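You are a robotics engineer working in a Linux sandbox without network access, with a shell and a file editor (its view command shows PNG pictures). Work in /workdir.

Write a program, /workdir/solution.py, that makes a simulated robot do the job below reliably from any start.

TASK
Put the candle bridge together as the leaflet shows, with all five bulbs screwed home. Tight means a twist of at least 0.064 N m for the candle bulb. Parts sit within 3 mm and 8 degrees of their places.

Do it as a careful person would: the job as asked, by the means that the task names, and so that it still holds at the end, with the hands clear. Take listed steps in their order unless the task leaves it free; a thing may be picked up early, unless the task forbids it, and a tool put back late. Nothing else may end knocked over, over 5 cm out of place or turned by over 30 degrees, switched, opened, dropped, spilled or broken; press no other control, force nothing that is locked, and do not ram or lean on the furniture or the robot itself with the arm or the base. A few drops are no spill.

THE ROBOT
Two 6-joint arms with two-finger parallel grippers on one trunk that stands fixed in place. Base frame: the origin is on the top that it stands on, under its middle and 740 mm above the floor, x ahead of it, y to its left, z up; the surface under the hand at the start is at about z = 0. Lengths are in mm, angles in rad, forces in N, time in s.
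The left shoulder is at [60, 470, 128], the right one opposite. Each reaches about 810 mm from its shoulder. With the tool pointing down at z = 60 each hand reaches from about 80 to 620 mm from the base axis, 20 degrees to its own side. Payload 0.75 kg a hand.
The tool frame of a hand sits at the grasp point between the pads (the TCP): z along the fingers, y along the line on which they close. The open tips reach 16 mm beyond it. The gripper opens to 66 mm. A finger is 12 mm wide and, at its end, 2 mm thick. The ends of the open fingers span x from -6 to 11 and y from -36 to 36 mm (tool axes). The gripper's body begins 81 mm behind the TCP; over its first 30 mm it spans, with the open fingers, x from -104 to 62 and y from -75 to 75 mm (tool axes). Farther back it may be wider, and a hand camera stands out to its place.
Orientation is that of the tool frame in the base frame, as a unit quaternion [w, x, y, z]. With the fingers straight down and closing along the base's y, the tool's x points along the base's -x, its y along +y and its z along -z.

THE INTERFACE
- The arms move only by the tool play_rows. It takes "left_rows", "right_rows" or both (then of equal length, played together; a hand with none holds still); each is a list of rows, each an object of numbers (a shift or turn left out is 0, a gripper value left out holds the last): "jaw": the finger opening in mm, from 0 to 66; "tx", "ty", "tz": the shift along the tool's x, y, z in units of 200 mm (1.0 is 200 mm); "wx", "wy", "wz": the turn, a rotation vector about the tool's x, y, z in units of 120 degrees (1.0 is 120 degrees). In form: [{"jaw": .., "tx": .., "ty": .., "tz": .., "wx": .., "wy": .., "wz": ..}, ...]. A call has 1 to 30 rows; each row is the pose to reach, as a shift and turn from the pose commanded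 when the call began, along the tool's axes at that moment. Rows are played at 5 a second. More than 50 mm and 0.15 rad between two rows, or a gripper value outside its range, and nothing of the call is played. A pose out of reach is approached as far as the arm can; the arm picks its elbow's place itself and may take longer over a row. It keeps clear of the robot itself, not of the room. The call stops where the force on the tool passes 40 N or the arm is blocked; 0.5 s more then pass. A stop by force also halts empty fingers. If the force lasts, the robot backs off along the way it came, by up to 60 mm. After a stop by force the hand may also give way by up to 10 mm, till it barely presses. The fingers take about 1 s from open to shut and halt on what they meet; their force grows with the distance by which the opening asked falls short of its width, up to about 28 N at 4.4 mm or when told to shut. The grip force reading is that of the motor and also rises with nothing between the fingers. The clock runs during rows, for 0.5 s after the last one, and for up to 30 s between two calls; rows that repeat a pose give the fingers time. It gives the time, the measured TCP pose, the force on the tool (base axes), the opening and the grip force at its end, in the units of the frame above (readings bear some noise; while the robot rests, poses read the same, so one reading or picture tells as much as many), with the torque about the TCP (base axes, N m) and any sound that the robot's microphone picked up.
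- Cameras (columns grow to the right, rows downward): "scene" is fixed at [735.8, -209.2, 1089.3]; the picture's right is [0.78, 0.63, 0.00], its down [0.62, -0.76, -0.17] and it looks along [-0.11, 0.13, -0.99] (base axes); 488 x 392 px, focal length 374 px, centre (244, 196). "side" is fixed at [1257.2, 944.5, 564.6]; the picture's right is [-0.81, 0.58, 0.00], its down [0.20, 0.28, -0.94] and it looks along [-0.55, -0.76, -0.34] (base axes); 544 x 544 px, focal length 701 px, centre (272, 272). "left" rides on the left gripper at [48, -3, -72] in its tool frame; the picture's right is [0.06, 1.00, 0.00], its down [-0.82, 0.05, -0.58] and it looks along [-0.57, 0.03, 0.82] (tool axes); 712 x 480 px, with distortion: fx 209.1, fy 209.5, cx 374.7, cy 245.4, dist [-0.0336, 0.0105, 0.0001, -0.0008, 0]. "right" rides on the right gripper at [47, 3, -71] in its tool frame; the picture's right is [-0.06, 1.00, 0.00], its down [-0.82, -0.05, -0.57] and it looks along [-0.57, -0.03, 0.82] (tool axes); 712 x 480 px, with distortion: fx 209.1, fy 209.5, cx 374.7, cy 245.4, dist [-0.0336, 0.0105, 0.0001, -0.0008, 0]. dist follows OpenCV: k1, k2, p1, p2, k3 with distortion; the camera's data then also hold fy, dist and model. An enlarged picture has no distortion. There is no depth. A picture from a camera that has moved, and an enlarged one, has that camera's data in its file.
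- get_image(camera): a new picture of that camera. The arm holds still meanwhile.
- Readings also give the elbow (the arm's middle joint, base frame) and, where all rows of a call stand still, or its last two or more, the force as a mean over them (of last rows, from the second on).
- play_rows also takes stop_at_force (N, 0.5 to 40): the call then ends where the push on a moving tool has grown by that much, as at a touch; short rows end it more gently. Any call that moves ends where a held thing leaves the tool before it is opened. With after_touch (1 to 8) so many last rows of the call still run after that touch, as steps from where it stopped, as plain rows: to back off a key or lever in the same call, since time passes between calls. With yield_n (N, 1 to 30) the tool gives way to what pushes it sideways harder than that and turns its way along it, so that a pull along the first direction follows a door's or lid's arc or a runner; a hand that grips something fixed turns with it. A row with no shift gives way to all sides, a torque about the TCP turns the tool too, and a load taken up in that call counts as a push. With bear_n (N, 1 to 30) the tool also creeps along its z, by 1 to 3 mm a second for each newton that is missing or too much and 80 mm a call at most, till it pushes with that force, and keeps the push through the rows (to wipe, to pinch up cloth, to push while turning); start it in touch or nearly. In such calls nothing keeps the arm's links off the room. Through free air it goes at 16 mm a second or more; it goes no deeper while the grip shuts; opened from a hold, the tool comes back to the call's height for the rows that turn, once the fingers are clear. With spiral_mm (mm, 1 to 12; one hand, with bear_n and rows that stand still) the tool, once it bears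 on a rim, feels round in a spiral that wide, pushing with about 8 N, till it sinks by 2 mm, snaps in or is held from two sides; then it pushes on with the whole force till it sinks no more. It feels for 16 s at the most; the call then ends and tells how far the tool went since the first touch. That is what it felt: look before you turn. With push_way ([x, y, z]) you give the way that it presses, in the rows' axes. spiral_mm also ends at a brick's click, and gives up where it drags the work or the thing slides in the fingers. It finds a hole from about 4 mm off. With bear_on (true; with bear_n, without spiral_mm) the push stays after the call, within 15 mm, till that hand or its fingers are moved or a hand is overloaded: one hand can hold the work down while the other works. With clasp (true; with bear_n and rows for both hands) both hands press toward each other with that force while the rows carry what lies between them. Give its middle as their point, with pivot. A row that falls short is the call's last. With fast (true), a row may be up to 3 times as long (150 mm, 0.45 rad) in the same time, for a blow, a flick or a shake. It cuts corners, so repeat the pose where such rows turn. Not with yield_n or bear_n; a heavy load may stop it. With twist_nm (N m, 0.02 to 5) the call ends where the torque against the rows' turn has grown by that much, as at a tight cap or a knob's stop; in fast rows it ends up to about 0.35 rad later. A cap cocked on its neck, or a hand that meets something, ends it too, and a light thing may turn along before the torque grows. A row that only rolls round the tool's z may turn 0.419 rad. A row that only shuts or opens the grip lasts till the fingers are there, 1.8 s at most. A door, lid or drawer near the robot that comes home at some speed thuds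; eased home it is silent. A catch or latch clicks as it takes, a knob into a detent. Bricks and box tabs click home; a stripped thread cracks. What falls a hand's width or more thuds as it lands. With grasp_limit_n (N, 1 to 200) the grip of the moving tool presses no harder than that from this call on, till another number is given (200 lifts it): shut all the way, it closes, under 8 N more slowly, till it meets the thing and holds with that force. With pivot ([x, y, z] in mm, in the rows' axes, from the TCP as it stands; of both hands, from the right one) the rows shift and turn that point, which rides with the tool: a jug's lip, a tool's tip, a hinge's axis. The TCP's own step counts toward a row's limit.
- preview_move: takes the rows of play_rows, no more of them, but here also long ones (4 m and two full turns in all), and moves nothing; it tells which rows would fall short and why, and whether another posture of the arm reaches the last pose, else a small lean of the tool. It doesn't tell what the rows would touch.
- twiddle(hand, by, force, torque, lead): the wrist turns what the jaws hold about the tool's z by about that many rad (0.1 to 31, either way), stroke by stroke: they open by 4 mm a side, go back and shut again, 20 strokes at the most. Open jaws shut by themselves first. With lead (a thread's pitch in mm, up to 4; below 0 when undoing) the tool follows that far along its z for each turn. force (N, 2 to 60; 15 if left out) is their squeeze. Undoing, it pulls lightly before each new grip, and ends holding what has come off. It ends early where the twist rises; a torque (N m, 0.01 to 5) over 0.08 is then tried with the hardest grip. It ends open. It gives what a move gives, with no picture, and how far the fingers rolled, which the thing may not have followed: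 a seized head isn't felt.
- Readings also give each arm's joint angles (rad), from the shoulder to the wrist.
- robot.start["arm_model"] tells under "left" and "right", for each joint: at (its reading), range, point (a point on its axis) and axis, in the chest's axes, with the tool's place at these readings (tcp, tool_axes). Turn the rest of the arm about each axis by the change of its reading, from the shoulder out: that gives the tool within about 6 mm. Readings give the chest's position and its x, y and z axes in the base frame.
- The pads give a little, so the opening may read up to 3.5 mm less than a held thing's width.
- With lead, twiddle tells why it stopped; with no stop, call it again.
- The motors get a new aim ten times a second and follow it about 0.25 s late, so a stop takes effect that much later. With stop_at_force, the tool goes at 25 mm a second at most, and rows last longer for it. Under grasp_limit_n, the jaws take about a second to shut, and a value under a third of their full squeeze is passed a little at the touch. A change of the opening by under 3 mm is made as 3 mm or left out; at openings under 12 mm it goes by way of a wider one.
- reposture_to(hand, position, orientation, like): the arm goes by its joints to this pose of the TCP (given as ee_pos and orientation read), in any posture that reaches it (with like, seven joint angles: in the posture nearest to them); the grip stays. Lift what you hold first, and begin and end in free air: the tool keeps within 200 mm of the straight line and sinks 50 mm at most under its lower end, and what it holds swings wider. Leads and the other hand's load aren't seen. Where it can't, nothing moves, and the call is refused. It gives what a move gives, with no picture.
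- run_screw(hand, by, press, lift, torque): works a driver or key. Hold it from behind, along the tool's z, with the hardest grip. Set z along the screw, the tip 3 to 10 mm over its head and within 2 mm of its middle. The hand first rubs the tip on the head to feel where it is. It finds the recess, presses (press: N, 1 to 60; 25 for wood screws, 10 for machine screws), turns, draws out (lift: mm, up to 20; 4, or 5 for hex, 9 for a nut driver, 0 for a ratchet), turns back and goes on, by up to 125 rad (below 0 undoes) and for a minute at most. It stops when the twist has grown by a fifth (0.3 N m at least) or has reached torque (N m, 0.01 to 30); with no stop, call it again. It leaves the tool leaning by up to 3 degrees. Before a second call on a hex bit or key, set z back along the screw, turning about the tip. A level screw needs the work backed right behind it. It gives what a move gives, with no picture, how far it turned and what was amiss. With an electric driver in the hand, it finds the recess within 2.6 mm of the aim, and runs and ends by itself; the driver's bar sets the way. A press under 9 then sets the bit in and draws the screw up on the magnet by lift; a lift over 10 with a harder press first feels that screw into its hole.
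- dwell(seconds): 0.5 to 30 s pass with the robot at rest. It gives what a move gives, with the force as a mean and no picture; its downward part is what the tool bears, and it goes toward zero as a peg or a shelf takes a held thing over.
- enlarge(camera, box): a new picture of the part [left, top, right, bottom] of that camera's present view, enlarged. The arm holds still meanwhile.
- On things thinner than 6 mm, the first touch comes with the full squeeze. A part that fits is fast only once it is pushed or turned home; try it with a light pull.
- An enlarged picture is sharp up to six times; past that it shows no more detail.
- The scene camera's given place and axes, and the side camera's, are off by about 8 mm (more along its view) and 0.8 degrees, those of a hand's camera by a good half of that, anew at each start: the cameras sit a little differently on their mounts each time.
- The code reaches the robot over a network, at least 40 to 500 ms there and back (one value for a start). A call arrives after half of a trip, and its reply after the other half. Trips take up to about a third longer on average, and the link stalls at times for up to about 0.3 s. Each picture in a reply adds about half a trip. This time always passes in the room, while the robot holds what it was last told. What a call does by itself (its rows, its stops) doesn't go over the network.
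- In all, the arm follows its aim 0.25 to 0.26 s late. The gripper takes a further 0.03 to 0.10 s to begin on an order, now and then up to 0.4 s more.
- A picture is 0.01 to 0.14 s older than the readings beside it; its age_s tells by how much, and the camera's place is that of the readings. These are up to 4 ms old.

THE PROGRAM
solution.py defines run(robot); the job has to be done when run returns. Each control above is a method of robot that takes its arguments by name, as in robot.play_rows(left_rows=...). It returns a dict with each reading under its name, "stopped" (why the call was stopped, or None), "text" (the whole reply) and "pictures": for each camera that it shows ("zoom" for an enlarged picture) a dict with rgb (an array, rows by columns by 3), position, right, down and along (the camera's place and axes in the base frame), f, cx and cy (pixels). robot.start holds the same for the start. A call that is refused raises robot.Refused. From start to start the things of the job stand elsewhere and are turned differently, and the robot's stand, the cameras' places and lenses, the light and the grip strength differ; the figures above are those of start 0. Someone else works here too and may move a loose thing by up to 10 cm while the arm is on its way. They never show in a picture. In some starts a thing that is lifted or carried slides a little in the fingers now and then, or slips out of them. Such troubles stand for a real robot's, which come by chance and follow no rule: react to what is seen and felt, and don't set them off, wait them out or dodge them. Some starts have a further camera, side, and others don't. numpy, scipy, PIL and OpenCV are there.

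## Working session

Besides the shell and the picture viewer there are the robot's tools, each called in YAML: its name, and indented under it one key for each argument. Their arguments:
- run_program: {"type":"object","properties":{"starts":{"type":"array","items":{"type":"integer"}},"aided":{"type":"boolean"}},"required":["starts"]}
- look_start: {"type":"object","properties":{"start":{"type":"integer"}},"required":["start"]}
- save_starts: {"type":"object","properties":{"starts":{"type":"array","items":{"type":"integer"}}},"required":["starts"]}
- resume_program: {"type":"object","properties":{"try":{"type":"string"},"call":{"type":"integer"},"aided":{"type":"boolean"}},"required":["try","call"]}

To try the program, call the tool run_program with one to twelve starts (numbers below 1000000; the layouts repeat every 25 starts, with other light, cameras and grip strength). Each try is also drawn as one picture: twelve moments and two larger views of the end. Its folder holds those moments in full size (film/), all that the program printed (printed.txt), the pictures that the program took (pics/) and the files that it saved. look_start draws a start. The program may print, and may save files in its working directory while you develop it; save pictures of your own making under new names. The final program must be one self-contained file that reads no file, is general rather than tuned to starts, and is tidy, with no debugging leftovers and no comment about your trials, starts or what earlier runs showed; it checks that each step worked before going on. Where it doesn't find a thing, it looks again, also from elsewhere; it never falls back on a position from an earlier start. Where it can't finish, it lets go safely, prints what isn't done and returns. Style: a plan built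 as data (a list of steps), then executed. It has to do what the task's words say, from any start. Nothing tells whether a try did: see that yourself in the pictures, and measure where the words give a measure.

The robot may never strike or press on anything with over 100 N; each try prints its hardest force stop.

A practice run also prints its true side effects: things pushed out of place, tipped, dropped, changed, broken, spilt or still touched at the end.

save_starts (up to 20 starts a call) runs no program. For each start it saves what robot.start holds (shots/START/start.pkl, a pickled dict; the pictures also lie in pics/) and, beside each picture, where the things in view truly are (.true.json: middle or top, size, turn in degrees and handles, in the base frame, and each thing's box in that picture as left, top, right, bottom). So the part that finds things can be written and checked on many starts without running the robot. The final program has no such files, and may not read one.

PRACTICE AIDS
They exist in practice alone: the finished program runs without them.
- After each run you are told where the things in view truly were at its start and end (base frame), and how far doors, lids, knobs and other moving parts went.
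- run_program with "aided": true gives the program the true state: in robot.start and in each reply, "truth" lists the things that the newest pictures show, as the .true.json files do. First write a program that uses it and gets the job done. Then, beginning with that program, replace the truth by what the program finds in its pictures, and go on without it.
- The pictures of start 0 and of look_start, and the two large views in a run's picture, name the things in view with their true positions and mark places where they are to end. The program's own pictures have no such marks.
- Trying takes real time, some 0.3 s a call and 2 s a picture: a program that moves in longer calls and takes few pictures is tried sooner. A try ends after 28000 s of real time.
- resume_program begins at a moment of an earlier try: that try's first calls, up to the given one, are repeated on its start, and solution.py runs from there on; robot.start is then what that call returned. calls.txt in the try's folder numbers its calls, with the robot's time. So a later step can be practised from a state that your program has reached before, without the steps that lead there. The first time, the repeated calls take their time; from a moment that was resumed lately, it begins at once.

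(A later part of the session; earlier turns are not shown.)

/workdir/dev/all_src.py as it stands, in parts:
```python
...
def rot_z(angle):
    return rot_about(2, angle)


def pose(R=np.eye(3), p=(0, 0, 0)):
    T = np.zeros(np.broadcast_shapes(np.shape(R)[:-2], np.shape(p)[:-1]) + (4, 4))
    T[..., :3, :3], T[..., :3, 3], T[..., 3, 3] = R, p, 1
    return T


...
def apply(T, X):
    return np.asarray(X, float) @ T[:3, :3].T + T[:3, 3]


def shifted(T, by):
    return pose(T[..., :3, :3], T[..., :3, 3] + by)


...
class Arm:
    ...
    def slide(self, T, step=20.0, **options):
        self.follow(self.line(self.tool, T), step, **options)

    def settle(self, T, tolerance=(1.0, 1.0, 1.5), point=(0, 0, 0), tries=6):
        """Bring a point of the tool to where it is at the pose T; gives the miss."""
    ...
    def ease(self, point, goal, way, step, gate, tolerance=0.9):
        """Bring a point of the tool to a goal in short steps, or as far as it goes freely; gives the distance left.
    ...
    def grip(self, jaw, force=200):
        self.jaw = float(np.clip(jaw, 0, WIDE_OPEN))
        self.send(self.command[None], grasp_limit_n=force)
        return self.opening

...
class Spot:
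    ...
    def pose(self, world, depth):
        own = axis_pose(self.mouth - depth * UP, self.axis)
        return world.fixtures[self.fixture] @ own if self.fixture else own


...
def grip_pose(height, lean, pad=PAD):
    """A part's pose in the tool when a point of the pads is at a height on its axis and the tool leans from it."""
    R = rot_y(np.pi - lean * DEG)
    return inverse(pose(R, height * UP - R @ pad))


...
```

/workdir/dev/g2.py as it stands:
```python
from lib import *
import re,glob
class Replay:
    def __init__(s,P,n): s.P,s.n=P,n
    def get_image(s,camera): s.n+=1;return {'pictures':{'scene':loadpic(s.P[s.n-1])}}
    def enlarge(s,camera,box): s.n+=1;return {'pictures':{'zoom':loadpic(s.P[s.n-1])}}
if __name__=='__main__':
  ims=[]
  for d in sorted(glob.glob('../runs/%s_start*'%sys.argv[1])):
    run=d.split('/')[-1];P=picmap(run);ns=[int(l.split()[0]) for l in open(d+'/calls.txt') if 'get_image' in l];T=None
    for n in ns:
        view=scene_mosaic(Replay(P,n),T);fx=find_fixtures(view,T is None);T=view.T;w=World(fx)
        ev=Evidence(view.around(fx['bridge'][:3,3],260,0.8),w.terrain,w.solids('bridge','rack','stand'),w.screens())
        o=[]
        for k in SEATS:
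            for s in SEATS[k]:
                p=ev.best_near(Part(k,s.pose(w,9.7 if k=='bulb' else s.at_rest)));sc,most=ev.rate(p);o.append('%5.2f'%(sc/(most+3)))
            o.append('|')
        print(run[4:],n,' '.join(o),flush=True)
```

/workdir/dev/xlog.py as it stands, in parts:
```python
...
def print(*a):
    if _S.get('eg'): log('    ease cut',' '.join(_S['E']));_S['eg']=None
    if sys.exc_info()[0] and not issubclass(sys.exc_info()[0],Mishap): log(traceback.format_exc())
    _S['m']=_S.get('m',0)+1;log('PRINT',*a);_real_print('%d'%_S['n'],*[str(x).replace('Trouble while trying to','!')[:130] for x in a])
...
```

```bash
cd /workdir; cat > solution.py <<'EOF'
import numpy as np
from scipy.spatial.transform import Rotation
def run(robot):
    r = robot.start
    def show(r):
        p = robot.enlarge(camera='scene', box=[200, 100, 420, 277])
        out = []
        for t in p.get('truth', []):
            if t['name'] in ('wooden tree', 'candle bridge') or (t['name'] == 'candle bulb' and t['centre'][2] > 100):
                out.append('%s %s y%d t%d' % (t['name'][7:9], [int(x) for x in t['centre']], t['yaw'], t['tilt']))
        print(r['left_ee_pos'], r['left_force'], r['stopped'], ' | '.join(out))
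    show(r)
    for k in range(14):
        w, x, y, z = r['left_orientation']
        d = Rotation.from_quat([x, y, z, w]).inv().apply([0, 0, -2.0]) / 200
        r = robot.play_rows(left_rows=[dict(tx=d[0] * s, ty=d[1] * s, tz=d[2] * s) for s in (.5, 1)])
        show(r)
        if r['left_force'][2] > 9: break
EOF
```

```text
(no output)
```

resume_program:
  try: "036_start320"
  call: 856
  aided: true

```text
start 320: the program ran to its end; ended at 1272 s after 23 calls; force stops 0; side effects: bulb is still touched; picture: runs/039_start320/film.png
truly, at the start (base frame, mm): candle bridge middle [460.0, 0.0, 79.0], turned 90.0 degrees; drip cup middle [657.0, -336.0, 18.0], turned 2.0 degrees; candle sleeve middle [695.0, -446.0, 10.0], turned -127.0 degrees; drip cup middle [579.0, -300.0, 18.0], turned 90.0 degrees; candle sleeve middle [579.0, -375.0, 42.0], turned 90.0 degrees; drip cup middle [494.0, -250.0, 15.0], turned -179.0 degrees; candle sleeve middle [405.0, -301.0, 42.0], turned -121.0 degrees; drip cup middle [499.0, -311.0, 18.0], turned 29.0 degrees; candle sleeve middle [487.0, -372.0, 42.0], turned -162.0 degrees; drip cup middle [319.0, -308.0, 6.0], turned -157.0 degrees; candle sleeve middle [387.0, -375.0, 42.0], turned 90.0 degrees; wooden tree middle [499.0, 234.0, 16.0], turned 118.0 degrees; wooden tree middle [547.0, 290.0, 32.0], turned 90.0 degrees; wooden tree middle [542.0, 217.0, 24.0], turned -20.0 degrees; wooden tree middle [419.0, 290.0, 32.0], turned 90.0 degrees; candle bulb middle [610.0, 450.0, 9.0], turned 178.0 degrees
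truly, at the end (base frame, mm): candle bridge middle [460.0, -1.0, 79.0], turned 90.0 degrees; drip cup middle [440.0, -1.0, 99.0], turned 79.0 degrees; candle sleeve middle [440.0, -166.0, 78.0], turned 145.0 degrees; drip cup middle [439.0, 164.0, 51.0], turned 123.0 degrees; candle sleeve middle [440.0, 81.0, 102.0], turned -145.0 degrees; drip cup middle [439.0, 82.0, 75.0], turned 135.0 degrees; candle sleeve middle [440.0, -1.0, 126.0], turned -59.0 degrees; drip cup middle [440.0, -166.0, 51.0], turned 40.0 degrees; candle sleeve middle [440.0, 164.0, 78.0], turned 144.0 degrees; drip cup middle [440.0, -84.0, 75.0], turned -140.0 degrees; candle sleeve middle [440.0, -83.0, 102.0], turned 116.0 degrees; wooden tree middle [491.0, 124.0, 33.0], turned 87.0 degrees; wooden tree middle [491.0, -43.0, 33.0], turned 124.0 degrees; wooden tree middle [491.0, 40.0, 33.0], turned -41.0 degrees; wooden tree middle [491.0, -126.0, 33.0], turned 135.0 degrees; candle bulb middle [440.0, -166.0, 133.0], turned 99.0 degrees
0, -164.3, 142.9] [0.6, -0.6, 1.1] None br [460, 0, 79] y90 t0 | tr [491, 125, 33] y87 t0 | tr [491, -42, 33] y124 t0 | tr [491, 42, 33] y-33 t0 | tr [491, -124, 33] y135 t0 | bu [439, -166, 139] y101 t2
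[432.3, -164.8, 143.2] [2.2, -4.6, 3.1] None br [460, 0, 79] y90 t0 | tr [491, 125, 33] y87 t0 | tr [491, -42, 33] y124 t0 | tr [491, 42, 33] y-33 t0 | tr [491, -124, 33] y135 t0 | bu [439, -167, 137] y101 t2
[431.9, -164.1, 140.3] [-0.8, 0.5, 0.7] None br [460, 0, 79] y90 t0 | tr [491, 125, 33] y87 t0 | tr [491, -42, 33] y124 t0 | tr [491, 42, 33] y-33 t0 | tr [491, -124, 33] y135 t0 | bu [439, -167, 136] y101 t2
[432.9, -164.1, 138.0] [2.8, -4.3, 1.3] None br [460, 0, 79] y90 t0 | tr [491, 124, 33] y87 t0 | tr [491, -43, 33] y124 t0 | tr [491, 41, 33] y-41 t0 | tr [490, -125, 33] y135 t0 | bu [440, -166, 134] y98 t3
[432.8, -164.2, 137.7] [-1.4, 2.0, 1.6] None br [460, 0, 79] y90 t0 | tr [491, 124, 33] y87 t0 | tr [491, -43, 33] y124 t0 | tr [491, 41, 33] y-41 t0 | tr [490, -125, 33] y135 t0 | bu [440, -166, 133] y98 t3
[433.2, -164.2, 136.7] [0.8, 1.4, 5.0] None br [460, -1, 79] y90 t0 | tr [491, 124, 33] y87 t0 | tr [491, -43, 33] y124 t0 | tr [491, 41, 33] y-41 t0 | tr [490, -125, 33] y135 t0 | bu [440, -166, 133] y98 t0
[433.4, -164.4, 136.6] [-1.2, 0.6, 5.2] None br [460, -1, 79] y90 t0 | tr [491, 124, 33] y87 t0 | tr [491, -43, 33] y124 t0 | tr [491, 41, 33] y-41 t0 | tr [490, -126, 33] y135 t0 | bu [440, -166, 133] y98 t0
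[433.4, -164.4, 136.5] [0.1, -0.9, 8.0] None br [460, -1, 79] y90 t0 | tr [491, 124, 33] y87 t0 | tr [491, -43, 33] y124 t0 | tr [491, 41, 33] y-41 t0 | tr [490, -126, 33] y135 t0 | bu [440, -166, 133] y98 t0
[433.4, -164.5, 136.5] [-0.4, 0.9, 8.7] None br [460, -1, 79] y90 t0 | tr [491, 124, 33] y87 t0 | tr [491, -43, 33] y124 t0 | tr [491, 41, 33] y-41 t0 | tr [490, -126, 33] y135 t0 | bu [440, -166, 133] y98 t0
[433.5, -164.6, 136.5] [-0.3, 0.9, 8.8] None br [460, -1, 79] y90 t0 | tr [491, 124, 33] y87 t0 | tr [491, -43, 33] y124 t0 | tr [491, 41, 33] y-41 t0 | tr [491, -126, 33] y135 t0 | bu [440, -166, 133] y98 t0
[433.5, -164.8, 136.6] [-1.5, 2.8, 8.7] None br [460, -1, 79] y90 t0 | tr [491, 124, 33] y87 t0 | tr [491, -43, 33] y124 t0 | tr [491, 40, 33] y-41 t0 | tr [491, -126, 33] y135 t0 | bu [440, -166, 133] y98 t0
[433.5, -164.8, 136.5] [0.7, -0.3, 9.3] None br [460, -1, 79] y90 t0 | tr [491, 124, 33] y87 t0 | tr [491, -43, 33] y124 t0 | tr [491, 40, 33] y-41 t0 | tr [491, -126, 33] y135 t0 | bu [440, -166, 133] y99 t0
```

```bash
cd /workdir; cat > solution.py <<'EOF'
def run(robot):
    r = robot.start
    for k in range(3):
        p = robot.enlarge(camera='scene', box=[200, 100, 420, 277])
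        out = []
        for t in p.get('truth', []):
            if t['name'] in ('wooden tree', 'candle bridge') or (t['name'] == 'candle bulb' and t['centre'][2] > 100):
                out.append('%s %s y%d t%d' % (t['name'][7:9], [int(x) for x in t['centre']], t['yaw'], t['tilt']))
        print(r['left_ee_pos'], r['left_force'], r['stopped'], ' | '.join(out))
        r = robot.dwell(seconds=1)
EOF
```

```text
(no output)
```

resume_program:
  try: "036_start320"
  call: 858
  aided: true

```text
start 320: the program ran to its end; ended at 1264 s after 6 calls; force stops 0; side effects: bulb is still touched; picture: runs/040_start320/film.png
truly, at the start (base frame, mm): candle bridge middle [460.0, 0.0, 79.0], turned 90.0 degrees; drip cup middle [657.0, -336.0, 18.0], turned 2.0 degrees; candle sleeve middle [695.0, -446.0, 10.0], turned -127.0 degrees; drip cup middle [579.0, -300.0, 18.0], turned 90.0 degrees; candle sleeve middle [579.0, -375.0, 42.0], turned 90.0 degrees; drip cup middle [494.0, -250.0, 15.0], turned -179.0 degrees; candle sleeve middle [405.0, -301.0, 42.0], turned -121.0 degrees; drip cup middle [499.0, -311.0, 18.0], turned 29.0 degrees; candle sleeve middle [487.0, -372.0, 42.0], turned -162.0 degrees; drip cup middle [319.0, -308.0, 6.0], turned -157.0 degrees; candle sleeve middle [387.0, -375.0, 42.0], turned 90.0 degrees; wooden tree middle [499.0, 234.0, 16.0], turned 118.0 degrees; wooden tree middle [547.0, 290.0, 32.0], turned 90.0 degrees; wooden tree middle [542.0, 217.0, 24.0], turned -20.0 degrees; wooden tree middle [419.0, 290.0, 32.0], turned 90.0 degrees; candle bulb middle [610.0, 450.0, 9.0], turned 178.0 degrees
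truly, at the end (base frame, mm): candle bridge middle [460.0, 0.0, 79.0], turned 90.0 degrees; drip cup middle [440.0, 0.0, 99.0], turned 79.0 degrees; candle sleeve middle [440.0, -165.0, 78.0], turned 146.0 degrees; drip cup middle [439.0, 165.0, 51.0], turned 123.0 degrees; candle sleeve middle [439.0, 82.0, 102.0], turned -145.0 degrees; drip cup middle [439.0, 83.0, 75.0], turned 135.0 degrees; candle sleeve middle [440.0, 0.0, 126.0], turned -59.0 degrees; drip cup middle [439.0, -165.0, 51.0], turned 40.0 degrees; candle sleeve middle [439.0, 165.0, 78.0], turned 144.0 degrees; drip cup middle [440.0, -83.0, 75.0], turned -140.0 degrees; candle sleeve middle [439.0, -83.0, 102.0], turned 116.0 degrees; wooden tree middle [490.0, 125.0, 33.0], turned 45.0 degrees; wooden tree middle [491.0, -42.0, 33.0], turned 116.0 degrees; wooden tree middle [490.0, 41.0, 33.0], turned -48.0 degrees; wooden tree middle [491.0, -125.0, 33.0], turned 135.0 degrees; candle bulb middle [440.0, -166.0, 134.0], turned 99.0 degrees
[432.0, -164.5, 139.2] [3.8, -4.9, 2.2] None br [460, 0, 79] y90 t0 | tr [491, 125, 33] y87 t0 | tr [491, -42, 33] y124 t0 | tr [491, 42, 33] y-33 t0 | tr [491, -124, 33] y135 t0 | bu [439, -167, 135] y101 t1
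[433.0, -163.8, 138.6] [3.1, -6.2, 2.1] None br [460, 0, 79] y90 t0 | tr [490, 125, 33] y45 t0 | tr [491, -42, 33] y116 t0 | tr [490, 41, 33] y-48 t0 | tr [491, -125, 33] y135 t0 | bu [440, -166, 134] y99 t2
[433.0, -163.8, 138.2] [3.0, -5.2, 1.8] None br [460, 0, 79] y90 t0 | tr [490, 125, 33] y45 t0 | tr [491, -42, 33] y116 t0 | tr [490, 41, 33] y-48 t0 | tr [491, -125, 33] y135 t0 | bu [440, -166, 134] y99 t2
```

```bash
cd /workdir/dev; cat build.py; cat > xjolt.py <<'EOF'
np.set_printoptions(precision=1,suppress=True,linewidth=200)
def run(robot):
    if 'left' not in robot.start.get('pictures',{}):
        robot.start=dict(robot.start,pictures=robot.get_image(camera='left')['pictures'])
    arm=Arm(robot,'left');arm.jaw=0.0
    def state():
        p=robot.enlarge(camera='scene',box=[200,100,420,277]);tr=p.get('truth',[])
        T=sorted([t for t in tr if t['name']=='wooden tree'],key=lambda t:t['centre'][1])
        b=[t for t in tr if t['name']=='candle bulb' and t['centre'][2]>100];br=[t for t in tr if t['name']=='candle bridge']
        return np.array([t['yaw'] for t in T]),[t['tilt'] for t in T],b[0] if b else None,br[0]
    G=grip_pose(18,55);foot=G[:3,3]
    R=Rotation.from_quat([0.484,0.737,-0.234,0.41]).as_matrix();T0=pose(R,(432.9,-163.7,136.8))
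    rng=np.random.default_rng(1);y0,_,b,br0=state()
    for k in range(27):
        sq=(18,9,5)[k%3]
        try:
            arm.grip(0,18)
            arm.slide(shifted(arm.tool,10*UP),6);arm.slide(shifted(T0,14*UP),6);arm.settle(shifted(T0,14*UP),(.7,.7,2),foot,3)
            y0,_,b,br=state()
            sock=apply(pose(rot_z((br['yaw']-90)*DEG),(*br['centre'][:2],0)),(-20,-165,0))
            err=np.r_[np.array(b['centre'][:2])-sock[:2],0]
            if k%3==0: off=np.r_[rng.uniform(-1,1,2),0]
            goal=apply(arm.tool,foot)-err+off;goal[2]=apply(T0,foot)[2]-0.8
            arm.grip(0,sq)
            left=arm.ease(foot,goal,-UP,2,6);stop=''
        except Stopped as e: stop='STOP';left=-9
        y1,tl,b1,br1=state()
        d=(y1-y0+180)%360-180 if len(y1)==len(y0) else 'n?'
        print(k,'sq',sq,'up z%d t%d'%(b['centre'][2],b['tilt']),'left %.1f'%left,'z%d t%d'%(b1['centre'][2],b1['tilt']),d,tl if any(tl) else '',np.array(br1['centre'][:2])-br['centre'][:2],arm.opening,stop)
EOF
python3 build.py xjolt.py
```

```text
import sys,glob,os
"""build.py [experiment.py] -> solution.py"""
files=sorted(glob.glob('/workdir/src/*.py'))
s=''.join(open(f).read() for f in files)
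for f in sys.argv[1:]: s+='\n\n'+open(f).read()
compile(s,'solution.py','exec')
open('/workdir/solution.py','w').write(s);print(len(s.splitlines()),'lines')
2562 lines
```

resume_program:
  try: "036_start320"
  call: 856
  aided: true

```text
start 320: the program ran to its end; ended at 2105 s after 762 calls; force stops 0; side effects: bulb is still touched; picture: runs/041_start320/film.png
truly, at the start (base frame, mm): candle bridge middle [460.0, 0.0, 79.0], turned 90.0 degrees; drip cup middle [657.0, -336.0, 18.0], turned 2.0 degrees; candle sleeve middle [695.0, -446.0, 10.0], turned -127.0 degrees; drip cup middle [579.0, -300.0, 18.0], turned 90.0 degrees; candle sleeve middle [579.0, -375.0, 42.0], turned 90.0 degrees; drip cup middle [494.0, -250.0, 15.0], turned -179.0 degrees; candle sleeve middle [405.0, -301.0, 42.0], turned -121.0 degrees; drip cup middle [499.0, -311.0, 18.0], turned 29.0 degrees; candle sleeve middle [487.0, -372.0, 42.0], turned -162.0 degrees; drip cup middle [319.0, -308.0, 6.0], turned -157.0 degrees; candle sleeve middle [387.0, -375.0, 42.0], turned 90.0 degrees; wooden tree middle [499.0, 234.0, 16.0], turned 118.0 degrees; wooden tree middle [547.0, 290.0, 32.0], turned 90.0 degrees; wooden tree middle [542.0, 217.0, 24.0], turned -20.0 degrees; wooden tree middle [419.0, 290.0, 32.0], turned 90.0 degrees; candle bulb middle [610.0, 450.0, 9.0], turned 178.0 degrees
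truly, at the end (base frame, mm): candle bridge middle [438.0, 1.0, 79.0], turned 83.0 degrees; drip cup middle [419.0, 4.0, 99.0], turned 71.0 degrees; candle sleeve middle [399.0, -161.0, 78.0], turned 139.0 degrees; drip cup middle [439.0, 167.0, 51.0], turned 116.0 degrees; candle sleeve middle [429.0, 85.0, 102.0], turned -155.0 degrees; drip cup middle [429.0, 85.0, 75.0], turned 128.0 degrees; candle sleeve middle [419.0, 3.0, 126.0], turned -69.0 degrees; drip cup middle [399.0, -160.0, 51.0], turned 33.0 degrees; candle sleeve middle [438.0, 166.0, 78.0], turned 136.0 degrees; drip cup middle [409.0, -78.0, 75.0], turned -144.0 degrees; candle sleeve middle [409.0, -78.0, 102.0], turned 107.0 degrees; wooden tree middle [554.0, 116.0, 9.0], turned 96.0 degrees; wooden tree middle [523.0, -42.0, 9.0], turned 85.0 degrees; wooden tree middle [474.0, 39.0, 33.0], turned -52.0 degrees; wooden tree middle [444.0, -144.0, 30.0], turned 157.0 degrees; candle bulb middle [400.0, -161.0, 137.0], turned 139.0 degrees
0 sq 18 up z144 t1 left 0.8 z133 t0 [0. 0. 0. 0.]  [0. 0.] 16.6 
1 sq 9 up z144 t0 left 0.7 z133 t0 [ 0.  0.  0. -1.]  [0. 0.] 16.6 
2 sq 5 up z150 t2 left 0.4 z133 t0 [0. 0. 0. 0.]  [0. 0.] 17.0 
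3 sq 18 up z146 t2 left 0.8 z133 t0 [-1.  6. -7. -4.]  [0. 1.] 16.6 
4 sq 9 up z138 t1 left 17.4 z149 t2 [-1.  0. -1.  0.]  [-2. -1.] 16.6 
5 sq 5 up z150 t1 left 1.6 z133 t0 [0. 0. 0. 0.]  [0. 0.] 17.0 
6 sq 18 up z147 t1 left 1.6 z134 t0 [-4. -3. -5. 14.] [35, 33, 0, 90] [-1.  1.] 16.6 
7 sq 9 up z147 t1 left 1.3 z133 t0 [ 0. -1.  0.  0.] [37, 35, 0, 90] [-1. -1.] 16.6 
8 sq 5 up z146 t2 left 1.0 z133 t0 [-1. -3. -1.  0.] [40, 41, 0, 90] [-1.  0.] 17.0 
9 sq 18 up z146 t2 left 0.9 z133 t0 [33.  1.  0.  0.] [90, 123, 0, 90] [0. 0.] 16.6 
10 sq 9 up z140 t2 left 5.0 z136 t2 [0. 0. 0. 0.] [90, 90, 0, 90] [1. 0.] 16.6 
11 sq 5 up z147 t1 left 0.4 z133 t0 [0. 3. 0. 0.] [90, 90, 0, 90] [ 0. -1.] 17.3 
12 sq 18 up z140 t3 left 4.7 z137 t2 [0. 0. 0. 0.] [90, 90, 0, 90] [0. 0.] 16.6 
13 sq 9 up z146 t3 left 4.9 z137 t2 [0. 0. 0. 0.] [90, 90, 0, 90] [0. 0.] 17.0 
14 sq 5 up z143 t3 left -0.3 z133 t0 [0. 0. 0. 0.] [90, 90, 0, 90] [0. 0.] 17.0 
15 sq 18 up z149 t3 left -0.5 z133 t0 [0. 0. 0. 0.] [90, 90, 0, 90] [0. 0.] 16.6 
16 sq 9 up z148 t5 left -0.3 z133 t0 [0. 0. 0. 0.] [90, 90, 0, 90] [ 0. -1.] 16.6 
17 sq 5 up z146 t5 left -0.6 z133 t0 [0. 0. 0. 0.] [90, 90, 0, 90] [1. 0.] 16.6 
18 sq 18 up z146 t6 left -0.2 z133 t0 [0. 0. 0. 0.] [90, 90, 0, 90] [0. 0.] 16.6 
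19 sq 9 up z152 t6 left 0.6 z134 t3 [1. 0. 0. 0.] [90, 90, 0, 90] [1. 0.] 16.6 
20 sq 5 up z149 t10 left 3.4 z137 t3 [0. 0. 0. 0.] [90, 90, 0, 90] [0. 0.] 16.6 
21 sq 18 up z148 t9 left -0.9 z133 t0 [-1.  0. -1.  0.] [90, 90, 0, 90] [-2.  0.] 16.3 
22 sq 9 up z143 t7 left 4.1 z138 t2 [0. 0. 0. 0.] [90, 90, 0, 90] [0. 0.] 16.6 
23 sq 5 up z145 t7 left 3.9 z137 t2 [0. 0. 0. 0.] [90, 90, 0, 90] [0. 0.] 17.0 
24 sq 18 up z148 t6 left -1.2 z133 t0 [0. 0. 0. 0.] [90, 90, 0, 90] [ 1. -1.] 15.4 
25 sq 9 up z146 t7 left -0.1 z134 t6 [0. 0. 0. 0.] [90, 90, 0, 90] [0. 0.] 15.0 
26 sq 5 up z147 t10 left 2.6 z137 t8 [0. 0. 0. 0.] [90, 90, 0, 90] [0. 0.] 14.4
```

```bash
cat /workdir/runs/041_start320/printed.txt
```

```text
0 sq 18 up z144 t1 left 0.8 z133 t0 [0. 0. 0. 0.]  [0. 0.] 16.6 
1 sq 9 up z144 t0 left 0.7 z133 t0 [ 0.  0.  0. -1.]  [0. 0.] 16.6 
2 sq 5 up z150 t2 left 0.4 z133 t0 [0. 0. 0. 0.]  [0. 0.] 17.0 
3 sq 18 up z146 t2 left 0.8 z133 t0 [-1.  6. -7. -4.]  [0. 1.] 16.6 
4 sq 9 up z138 t1 left 17.4 z149 t2 [-1.  0. -1.  0.]  [-2. -1.] 16.6 
5 sq 5 up z150 t1 left 1.6 z133 t0 [0. 0. 0. 0.]  [0. 0.] 17.0 
6 sq 18 up z147 t1 left 1.6 z134 t0 [-4. -3. -5. 14.] [35, 33, 0, 90] [-1.  1.] 16.6 
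7 sq 9 up z147 t1 left 1.3 z133 t0 [ 0. -1.  0.  0.] [37, 35, 0, 90] [-1. -1.] 16.6 
8 sq 5 up z146 t2 left 1.0 z133 t0 [-1. -3. -1.  0.] [40, 41, 0, 90] [-1.  0.] 17.0 
9 sq 18 up z146 t2 left 0.9 z133 t0 [33.  1.  0.  0.] [90, 123, 0, 90] [0. 0.] 16.6 
10 sq 9 up z140 t2 left 5.0 z136 t2 [0. 0. 0. 0.] [90, 90, 0, 90] [1. 0.] 16.6 
11 sq 5 up z147 t1 left 0.4 z133 t0 [0. 3. 0. 0.] [90, 90, 0, 90] [ 0. -1.] 17.3 
12 sq 18 up z140 t3 left 4.7 z137 t2 [0. 0. 0. 0.] [90, 90, 0, 90] [0. 0.] 16.6 
13 sq 9 up z146 t3 left 4.9 z137 t2 [0. 0. 0. 0.] [90, 90, 0, 90] [0. 0.] 17.0 
14 sq 5 up z143 t3 left -0.3 z133 t0 [0. 0. 0. 0.] [90, 90, 0, 90] [0. 0.] 17.0 
15 sq 18 up z149 t3 left -0.5 z133 t0 [0. 0. 0. 0.] [90, 90, 0, 90] [0. 0.] 16.6 
16 sq 9 up z148 t5 left -0.3 z133 t0 [0. 0. 0. 0.] [90, 90, 0, 90] [ 0. -1.] 16.6 
17 sq 5 up z146 t5 left -0.6 z133 t0 [0. 0. 0. 0.] [90, 90, 0, 90] [1. 0.] 16.6 
18 sq 18 up z146 t6 left -0.2 z133 t0 [0. 0. 0. 0.] [90, 90, 0, 90] [0. 0.] 16.6 
19 sq 9 up z152 t6 left 0.6 z134 t3 [1. 0. 0. 0.] [90, 90, 0, 90] [1. 0.] 16.6 
20 sq 5 up z149 t10 left 3.4 z137 t3 [0. 0. 0. 0.] [90, 90, 0, 90] [0. 0.] 16.6 
21 sq 18 up z148 t9 left -0.9 z133 t0 [-1.  0. -1.  0.] [90, 90, 0, 90] [-2.  0.] 16.3 
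22 sq 9 up z143 t7 left 4.1 z138 t2 [0. 0. 0. 0.] [90, 90, 0, 90] [0. 0.] 16.6 
23 sq 5 up z145 t7 left 3.9 z137 t2 [0. 0. 0. 0.] [90, 90, 0, 90] [0. 0.] 17.0 
24 sq 18 up z148 t6 left -1.2 z133 t0 [0. 0. 0. 0.] [90, 90, 0, 90] [ 1. -1.] 15.4 
25 sq 9 up z146 t7 left -0.1 z134 t6 [0. 0. 0. 0.] [90, 90, 0, 90] [0. 0.] 15.0 
26 sq 5 up z147 t10 left 2.6 z137 t8 [0. 0. 0. 0.] [90, 90, 0, 90] [0. 0.] 14.4 
```

```bash
cd /workdir/dev; cat > xjolt.py <<'EOF'
np.set_printoptions(precision=1,suppress=True,linewidth=200)
def run(robot):
    if 'left' not in robot.start.get('pictures',{}):
        robot.start=dict(robot.start,pictures=robot.get_image(camera='left')['pictures'])
    arm=Arm(robot,'left');arm.jaw=0.0;F=open('log.txt','w');S={}
    def state():
        p=robot.enlarge(camera='scene',box=[200,100,420,277]);tr=p.get('truth',[])
        T=sorted([t for t in tr if t['name']=='wooden tree'],key=lambda t:t['centre'][1])
        b=[t for t in tr if t['name']=='candle bulb' and t['centre'][2]>100];br=[t for t in tr if t['name']=='candle bridge']
        return np.array([t['yaw'] for t in T]),[t['tilt'] for t in T],b[0] if b else None,br[0]
    G=grip_pose(18,55);foot=G[:3,3]
    R=Rotation.from_quat([0.484,0.737,-0.234,0.41]).as_matrix();T0=pose(R,(432.9,-163.7,136.8))
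    rd=arm.read
    def read(r): rd(r);S['g']=r['left_gripper_force']
    arm.read=read;sd=arm.send
    def send(c,**k):
        sd(c,**k)
        if S.get('on') and apply(arm.tool,foot)[2]<apply(T0,foot)[2]+4.5:
            y,tl,b,br=state();d=(y-S['y']+180)%360-180 if len(y)==len(S['y']) else 'n?';S['y']=y
            print('    ',apply(arm.tool,foot)-apply(T0,foot),arm.force,'g',S['g'],'z%d t%d'%(b['centre'][2],b['tilt']),d,file=F,flush=True)
    arm.send=send
    rng=np.random.default_rng(SEED)
    for k,sq in enumerate(SQS):
        try:
            S['on']=0;arm.grip(0,12)
            arm.slide(shifted(arm.tool,10*UP),6);arm.slide(shifted(T0,14*UP),6)
            y0,_,b,br=state();S['y']=y0
            sock=apply(pose(rot_z((br['yaw']-90)*DEG),(*br['centre'][:2],0)),(-20,-165,0))
            err=np.r_[np.array(b['centre'][:2])-sock[:2],0]
            off=np.r_[rng.uniform(-1,1,2),0]
            goal=apply(arm.tool,foot)-err+off;goal[2]=apply(T0,foot)[2]-0.8
            arm.grip(0,sq);print(k,sq,file=F);S['on']=1
            left=arm.ease(foot,goal,-UP,2,6);stop=''
        except Stopped as e: stop='STOP';left=-9
        S['on']=0;y1,tl,b1,br1=state()
        d=(y1-y0+180)%360-180 if len(y1)==len(y0) else 'n?'
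        print(k,'sq',sq,S['g'],'up z%d t%d'%(b['centre'][2],b['tilt']),'left %.1f'%left,'z%d t%d'%(b1['centre'][2],b1['tilt']),d,tl if any(tl) else '',np.array(br1['centre'][:2])-br['centre'][:2],arm.opening,stop)
SEED,SQS=2,[4]*10+[18]*6
EOF
python3 build.py xjolt.py
```

```text
2571 lines
```

resume_program:
  try: "036_start320"
  call: 856
  aided: true

```text
start 320: the program ran to its end; ended at 1793 s after 602 calls; force stops 0; side effects: bulb is still touched; picture: runs/042_start320/film.png
truly, at the start (base frame, mm): candle bridge middle [460.0, 0.0, 79.0], turned 90.0 degrees; drip cup middle [657.0, -336.0, 18.0], turned 2.0 degrees; candle sleeve middle [695.0, -446.0, 10.0], turned -127.0 degrees; drip cup middle [579.0, -300.0, 18.0], turned 90.0 degrees; candle sleeve middle [579.0, -375.0, 42.0], turned 90.0 degrees; drip cup middle [494.0, -250.0, 15.0], turned -179.0 degrees; candle sleeve middle [405.0, -301.0, 42.0], turned -121.0 degrees; drip cup middle [499.0, -311.0, 18.0], turned 29.0 degrees; candle sleeve middle [487.0, -372.0, 42.0], turned -162.0 degrees; drip cup middle [319.0, -308.0, 6.0], turned -157.0 degrees; candle sleeve middle [387.0, -375.0, 42.0], turned 90.0 degrees; wooden tree middle [499.0, 234.0, 16.0], turned 118.0 degrees; wooden tree middle [547.0, 290.0, 32.0], turned 90.0 degrees; wooden tree middle [542.0, 217.0, 24.0], turned -20.0 degrees; wooden tree middle [419.0, 290.0, 32.0], turned 90.0 degrees; candle bulb middle [610.0, 450.0, 9.0], turned 178.0 degrees
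truly, at the end (base frame, mm): candle bridge middle [457.0, 1.0, 79.0], turned 89.0 degrees; drip cup middle [438.0, 2.0, 99.0], turned 76.0 degrees; candle sleeve middle [434.0, -163.0, 78.0], turned 142.0 degrees; drip cup middle [442.0, 167.0, 51.0], turned 122.0 degrees; candle sleeve middle [439.0, 84.0, 102.0], turned -146.0 degrees; drip cup middle [440.0, 84.0, 75.0], turned 134.0 degrees; candle sleeve middle [436.0, 2.0, 126.0], turned -62.0 degrees; drip cup middle [434.0, -163.0, 51.0], turned 39.0 degrees; candle sleeve middle [442.0, 167.0, 78.0], turned 144.0 degrees; drip cup middle [436.0, -81.0, 75.0], turned -141.0 degrees; candle sleeve middle [436.0, -81.0, 102.0], turned 112.0 degrees; wooden tree middle [491.0, 126.0, 33.0], turned 85.0 degrees; wooden tree middle [487.0, -41.0, 33.0], turned 127.0 degrees; wooden tree middle [489.0, 42.0, 33.0], turned -31.0 degrees; wooden tree middle [485.0, -124.0, 33.0], turned 132.0 degrees; candle bulb middle [433.0, -163.0, 133.0], turned 102.0 degrees
0 sq 4 4.4 up z140 t2 left 0.4 z133 t0 [1. 0. 3. 0.]  [0. 0.] 17.3 
1 sq 4 3.3 up z148 t0 left 0.5 z133 t0 [0. 0. 0. 0.]  [0. 0.] 17.3 
2 sq 4 3.9 up z148 t1 left -0.1 z133 t1 [0. 2. 0. 0.]  [ 1. -1.] 17.0 
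3 sq 4 3.8 up z151 t1 left -0.4 z133 t0 [0. 0. 0. 0.]  [-1.  0.] 17.0 
4 sq 4 3.7 up z151 t1 left -0.4 z133 t0 [0. 0. 0. 0.]  [0. 0.] 17.0 
5 sq 4 3.9 up z152 t2 left -0.2 z133 t0 [0. 0. 0. 0.]  [-1.  0.] 17.3 
6 sq 4 3.8 up z150 t2 left 0.3 z133 t0 [0. 0. 0. 0.]  [0. 0.] 17.3 
7 sq 4 4.3 up z151 t3 left 0.6 z133 t0 [0. 0. 0. 0.]  [0. 0.] 17.3 
8 sq 4 3.8 up z150 t3 left 0.4 z133 t1 [0. 0. 0. 0.]  [ 0. -1.] 17.3 
9 sq 4 3.8 up z151 t3 left 0.3 z133 t0 [0. 0. 1. 0.]  [1. 0.] 17.3 
10 sq 18 15.4 up z152 t3 left 0.4 z133 t0 [0. 0. 0. 0.]  [0. 0.] 16.6 
11 sq 18 16.0 up z150 t3 left 5.3 z138 t1 [0. 0. 0. 0.]  [0. 0.] 16.6 
12 sq 18 15.9 up z151 t3 left 0.4 z133 t0 [-2.  0.  0.  0.]  [0. 0.] 16.6 
13 sq 18 15.4 up z151 t4 left 0.5 z133 t0 [0. 1. 0. 0.]  [0. 0.] 16.6 
14 sq 18 15.5 up z134 t0 left 1.2 z133 t0 [0. 0. 0. 0.]  [0. 0.] 16.3 
15 sq 18 15.6 up z133 t0 left 1.5 z133 t0 [0. 0. 0. 0.]  [0. 0.] 16.3
```

```bash
grep -v "\[0. 0. 0. 0.\]" /workdir/runs/042_start320/log.txt
```

```text
0 4
     [0.5 0.4 1.5] [  8.5 -13.1  -0.5] g 4.3 z134 t2 [1. 0. 3. 0.]
1 4
2 4
     [-2.  -1.1  0.7] [  5.3 -10.6   0.9] g 3.5 z133 t5 [0. 2. 0. 0.]
3 4
4 4
5 4
6 4
7 4
8 4
9 4
     [-17.2  -3.6   0.8] [ 1.4 -2.8 -0.5] g 3.6 z133 t2 [0. 0. 1. 0.]
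10 18
11 18
12 18
     [-19.6  -1.7   0.6] [ 6.6 -9.8 -0.3] g 15.6 z133 t0 [-2.  0.  0.  0.]
13 18
     [-21.3  -2.    0.7] [ 3.  -4.5  0.4] g 15.1 z134 t1 [0. 1. 0. 0.]
     [-21.3  -1.4  -0.2] [ 4.  -7.9  3.2] g 15.5 z133 t0 [ 0. -1.  0.  0.]
     [-21.1  -1.8  -0.2] [ 3.  -3.2  4.9] g 15.5 z133 t0 [0. 1. 0. 0.]
14 18
15 18
```

```bash
cd /workdir; ls runs | tr '\n' ' '; for r in runs/*start*16; do echo $r; grep -A22 "SURVEY" $r/log.txt | grep bulb | head -5; grep "TAKE.*bulb" $r/log.txt | cut -c1-150; done; cat dev/v1.py
```

```text
003_start4 004_start0 005_start0 006_start0 007_start0 007_start6 007_start8 008_start0 009_start0 010_start0 011_start0 012_start0 013_start0 014_start0 015_start0 015_start1 015_start10 015_start11 015_start2 015_start3 015_start4 015_start5 015_start6 015_start7 015_start8 015_start9 016_start12 016_start13 016_start14 016_start15 016_start16 016_start17 016_start18 016_start19 016_start20 016_start21 016_start22 016_start23 017_start0 018_start0 018_start3 019_start0 020_start0 021_start0 022_start0 023_start0 024_start0 024_start1 024_start3 025_start0 025_start3 026_start0 027_start0 028_start0 029_start0 029_start3 029_start5 030_start1 030_start2 030_start4 030_start5 030_start6 030_start7 031_start0 031_start10 031_start11 031_start2 031_start4 031_start5 031_start6 031_start7 031_start8 031_start9 032_start101 032_start103 032_start112 032_start113 032_start114 032_start115 032_start116 032_start117 032_start118 032_start119 032_start121 032_start123 033_start116 033_start121 033_start220 033_start222 034_start200 034_start201 034_start202 034_start204 034_start205 034_start206 034_start207 034_start208 034_start209 034_start210 034_start211 034_start224 035_start200 035_start201 035_start202 035_start204 035_start205 035_start206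 035_start207 035_start208 035_start209 035_start210 035_start211 035_start224 036_start303 036_start312 036_start313 036_start314 036_start315 036_start316 036_start317 036_start318 036_start319 036_start320 036_start321 036_start323 037_start320 038_start320 039_start320 040_start320 041_start320 042_start320 runs/016_start16
runs/032_start116
  15    9      bulb [487. 221.   9.] tilt90 0.71
  15    9      bulb [327. 275.   9.] tilt90 0.67
  15    9      bulb [689. 306.  28.] tilt0 0.67
  15    9      bulb [549. 229.  28.] tilt0 0.66
  15    9      bulb [520. 345.  38.] tilt0 0.48
 806 1160 TAKE left bulb [519.6 344.7  37.7] tilt0 h23/35 jaw32 > bridge[-20   0] 5.8 cpu72
 840 1210 TAKE right bulb [464.6 -24.9 181.6] tilt0 h17/35 jaw32 > bridge[ -20 -165] 2.2 cpu76
 927 1400 TAKE left bulb [547.1 228.3  28. ] tilt0 h23/45 jaw32 > bridge[-20 -82] 3.9 cpu83
 978 1478 TAKE right bulb [462.7 -23.4 181.4] tilt0 h17/35 jaw32 > bridge[-20 -82] 2.2 cpu89
runs/033_start116
  15    9      bulb [487. 221.   9.] tilt90 0.72
  15    9      bulb [327. 276.   9.] tilt90 0.66
  15    9      bulb [690. 306.  28.] tilt0 0.69
  15    9      bulb [549. 229.  28.] tilt0 0.64
  15    9      bulb [520. 345.  38.] tilt0 0.49
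 777 1129 TAKE left bulb [519.8 344.6  37.7] tilt0 h23/35 jaw32 > bridge[-20   0] 5.8 cpu83
 810 1177 TAKE right bulb [464.4 -24.6 181.2] tilt0 h17/35 jaw32 > bridge[ -20 -165] 2.2 cpu86
 901 1361 TAKE left bulb [547.8 227.7  28. ] tilt0 h23/45 jaw32 > bridge[-20 -82] 4.0 cpu92
1020 1594 TAKE left bulb [689.8 305.6  28. ] tilt0 h23/35 jaw32 > bridge[-20   0] 2.7 cpu99
1169 1868 TAKE left bulb [327.2 275.6   9.2] tilt90 h17/-78 jaw32 > bridge[-20  82] 3.0 cpu107
1282 2097 TAKE left bulb [486.4 221.1   9.6] tilt87 ends jaw66 > table[431 490] 11.0 cpu118
1289 2120 TAKE left bulb [486.8 221.1   9.8] tilt87 ends jaw66 > table[431 490] 11.0 cpu124
1294 2139 TAKE left bulb [486.2 221.2  10.3] tilt85 ends jaw66 > table[431 490] 10.6 cpu130
1323 2183 TAKE left bulb [460.  490.    9.2] tilt90 h17/55 jaw32 > bridge[-20 165] 2.7 cpu132
runs/036_start316
  15   10      bulb [472. 256.   9.] tilt90 0.74
  15   10      bulb [312. 308.   9.] tilt90 0.67
  15   10      bulb [533. 265.  28.] tilt0 0.75
  15   10      bulb [673. 342.  28.] tilt0 0.71
  15   10      bulb [503. 380.  38.] tilt0 0.59
 763 1075 TAKE left bulb [503.1 379.5  37.7] tilt0 h23/35 jaw32 > bridge[-20   0] 5.8 cpu78
 794 1119 TAKE right bulb [452.6  10.4 181. ] tilt1 h17/35 jaw32 > bridge[ -20 -165] 2.2 cpu81
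 890 1303 TAKE left bulb [311.8 308.4   9.2] tilt90 h23/55 jaw32 > bridge[-20 -82] 4.0 cpu88
1003 1529 TAKE left bulb [533.9 263.8  28. ] tilt0 h23/35 jaw32 > bridge[-20   0] 2.8 cpu96
1155 1810 TAKE left bulb [673.1 342.5  28. ] tilt0 h23/35 jaw32 > bridge[-20  82] 3.0 cpu103
from lib import *
from g2 import Replay
for run in sys.argv[1:]:
    d='../runs/'+run;P=picmap(run);ns=[int(l.split()[0]) for l in open(d+'/calls.txt') if 'get_image' in l]
    r=Replay(P,ns[0]);r.start=pickle.load(open('../shots/%d/start.pkl'%(int(run.split('start')[1])%25),'rb'))
    job=Job(r);job.parked=set(job.arms);job.survey()
    print(run,[len(job.world.loose(k)) for k in COUNTS],job.world.fixtures['bridge'][:2,3])
    for k in ORDER:
        c=job.plan_carry(SEATS[k][ORDER[k][0]]);print('  ',k,c and (c.arm.side,round(c.cost,1),c.part.centre))
    print(len(unfinished(make_plan(job))))grep: runs/016_start16/log.txt: No such file or directory
grep: runs/016_start16/log.txt: No such file or directory
```

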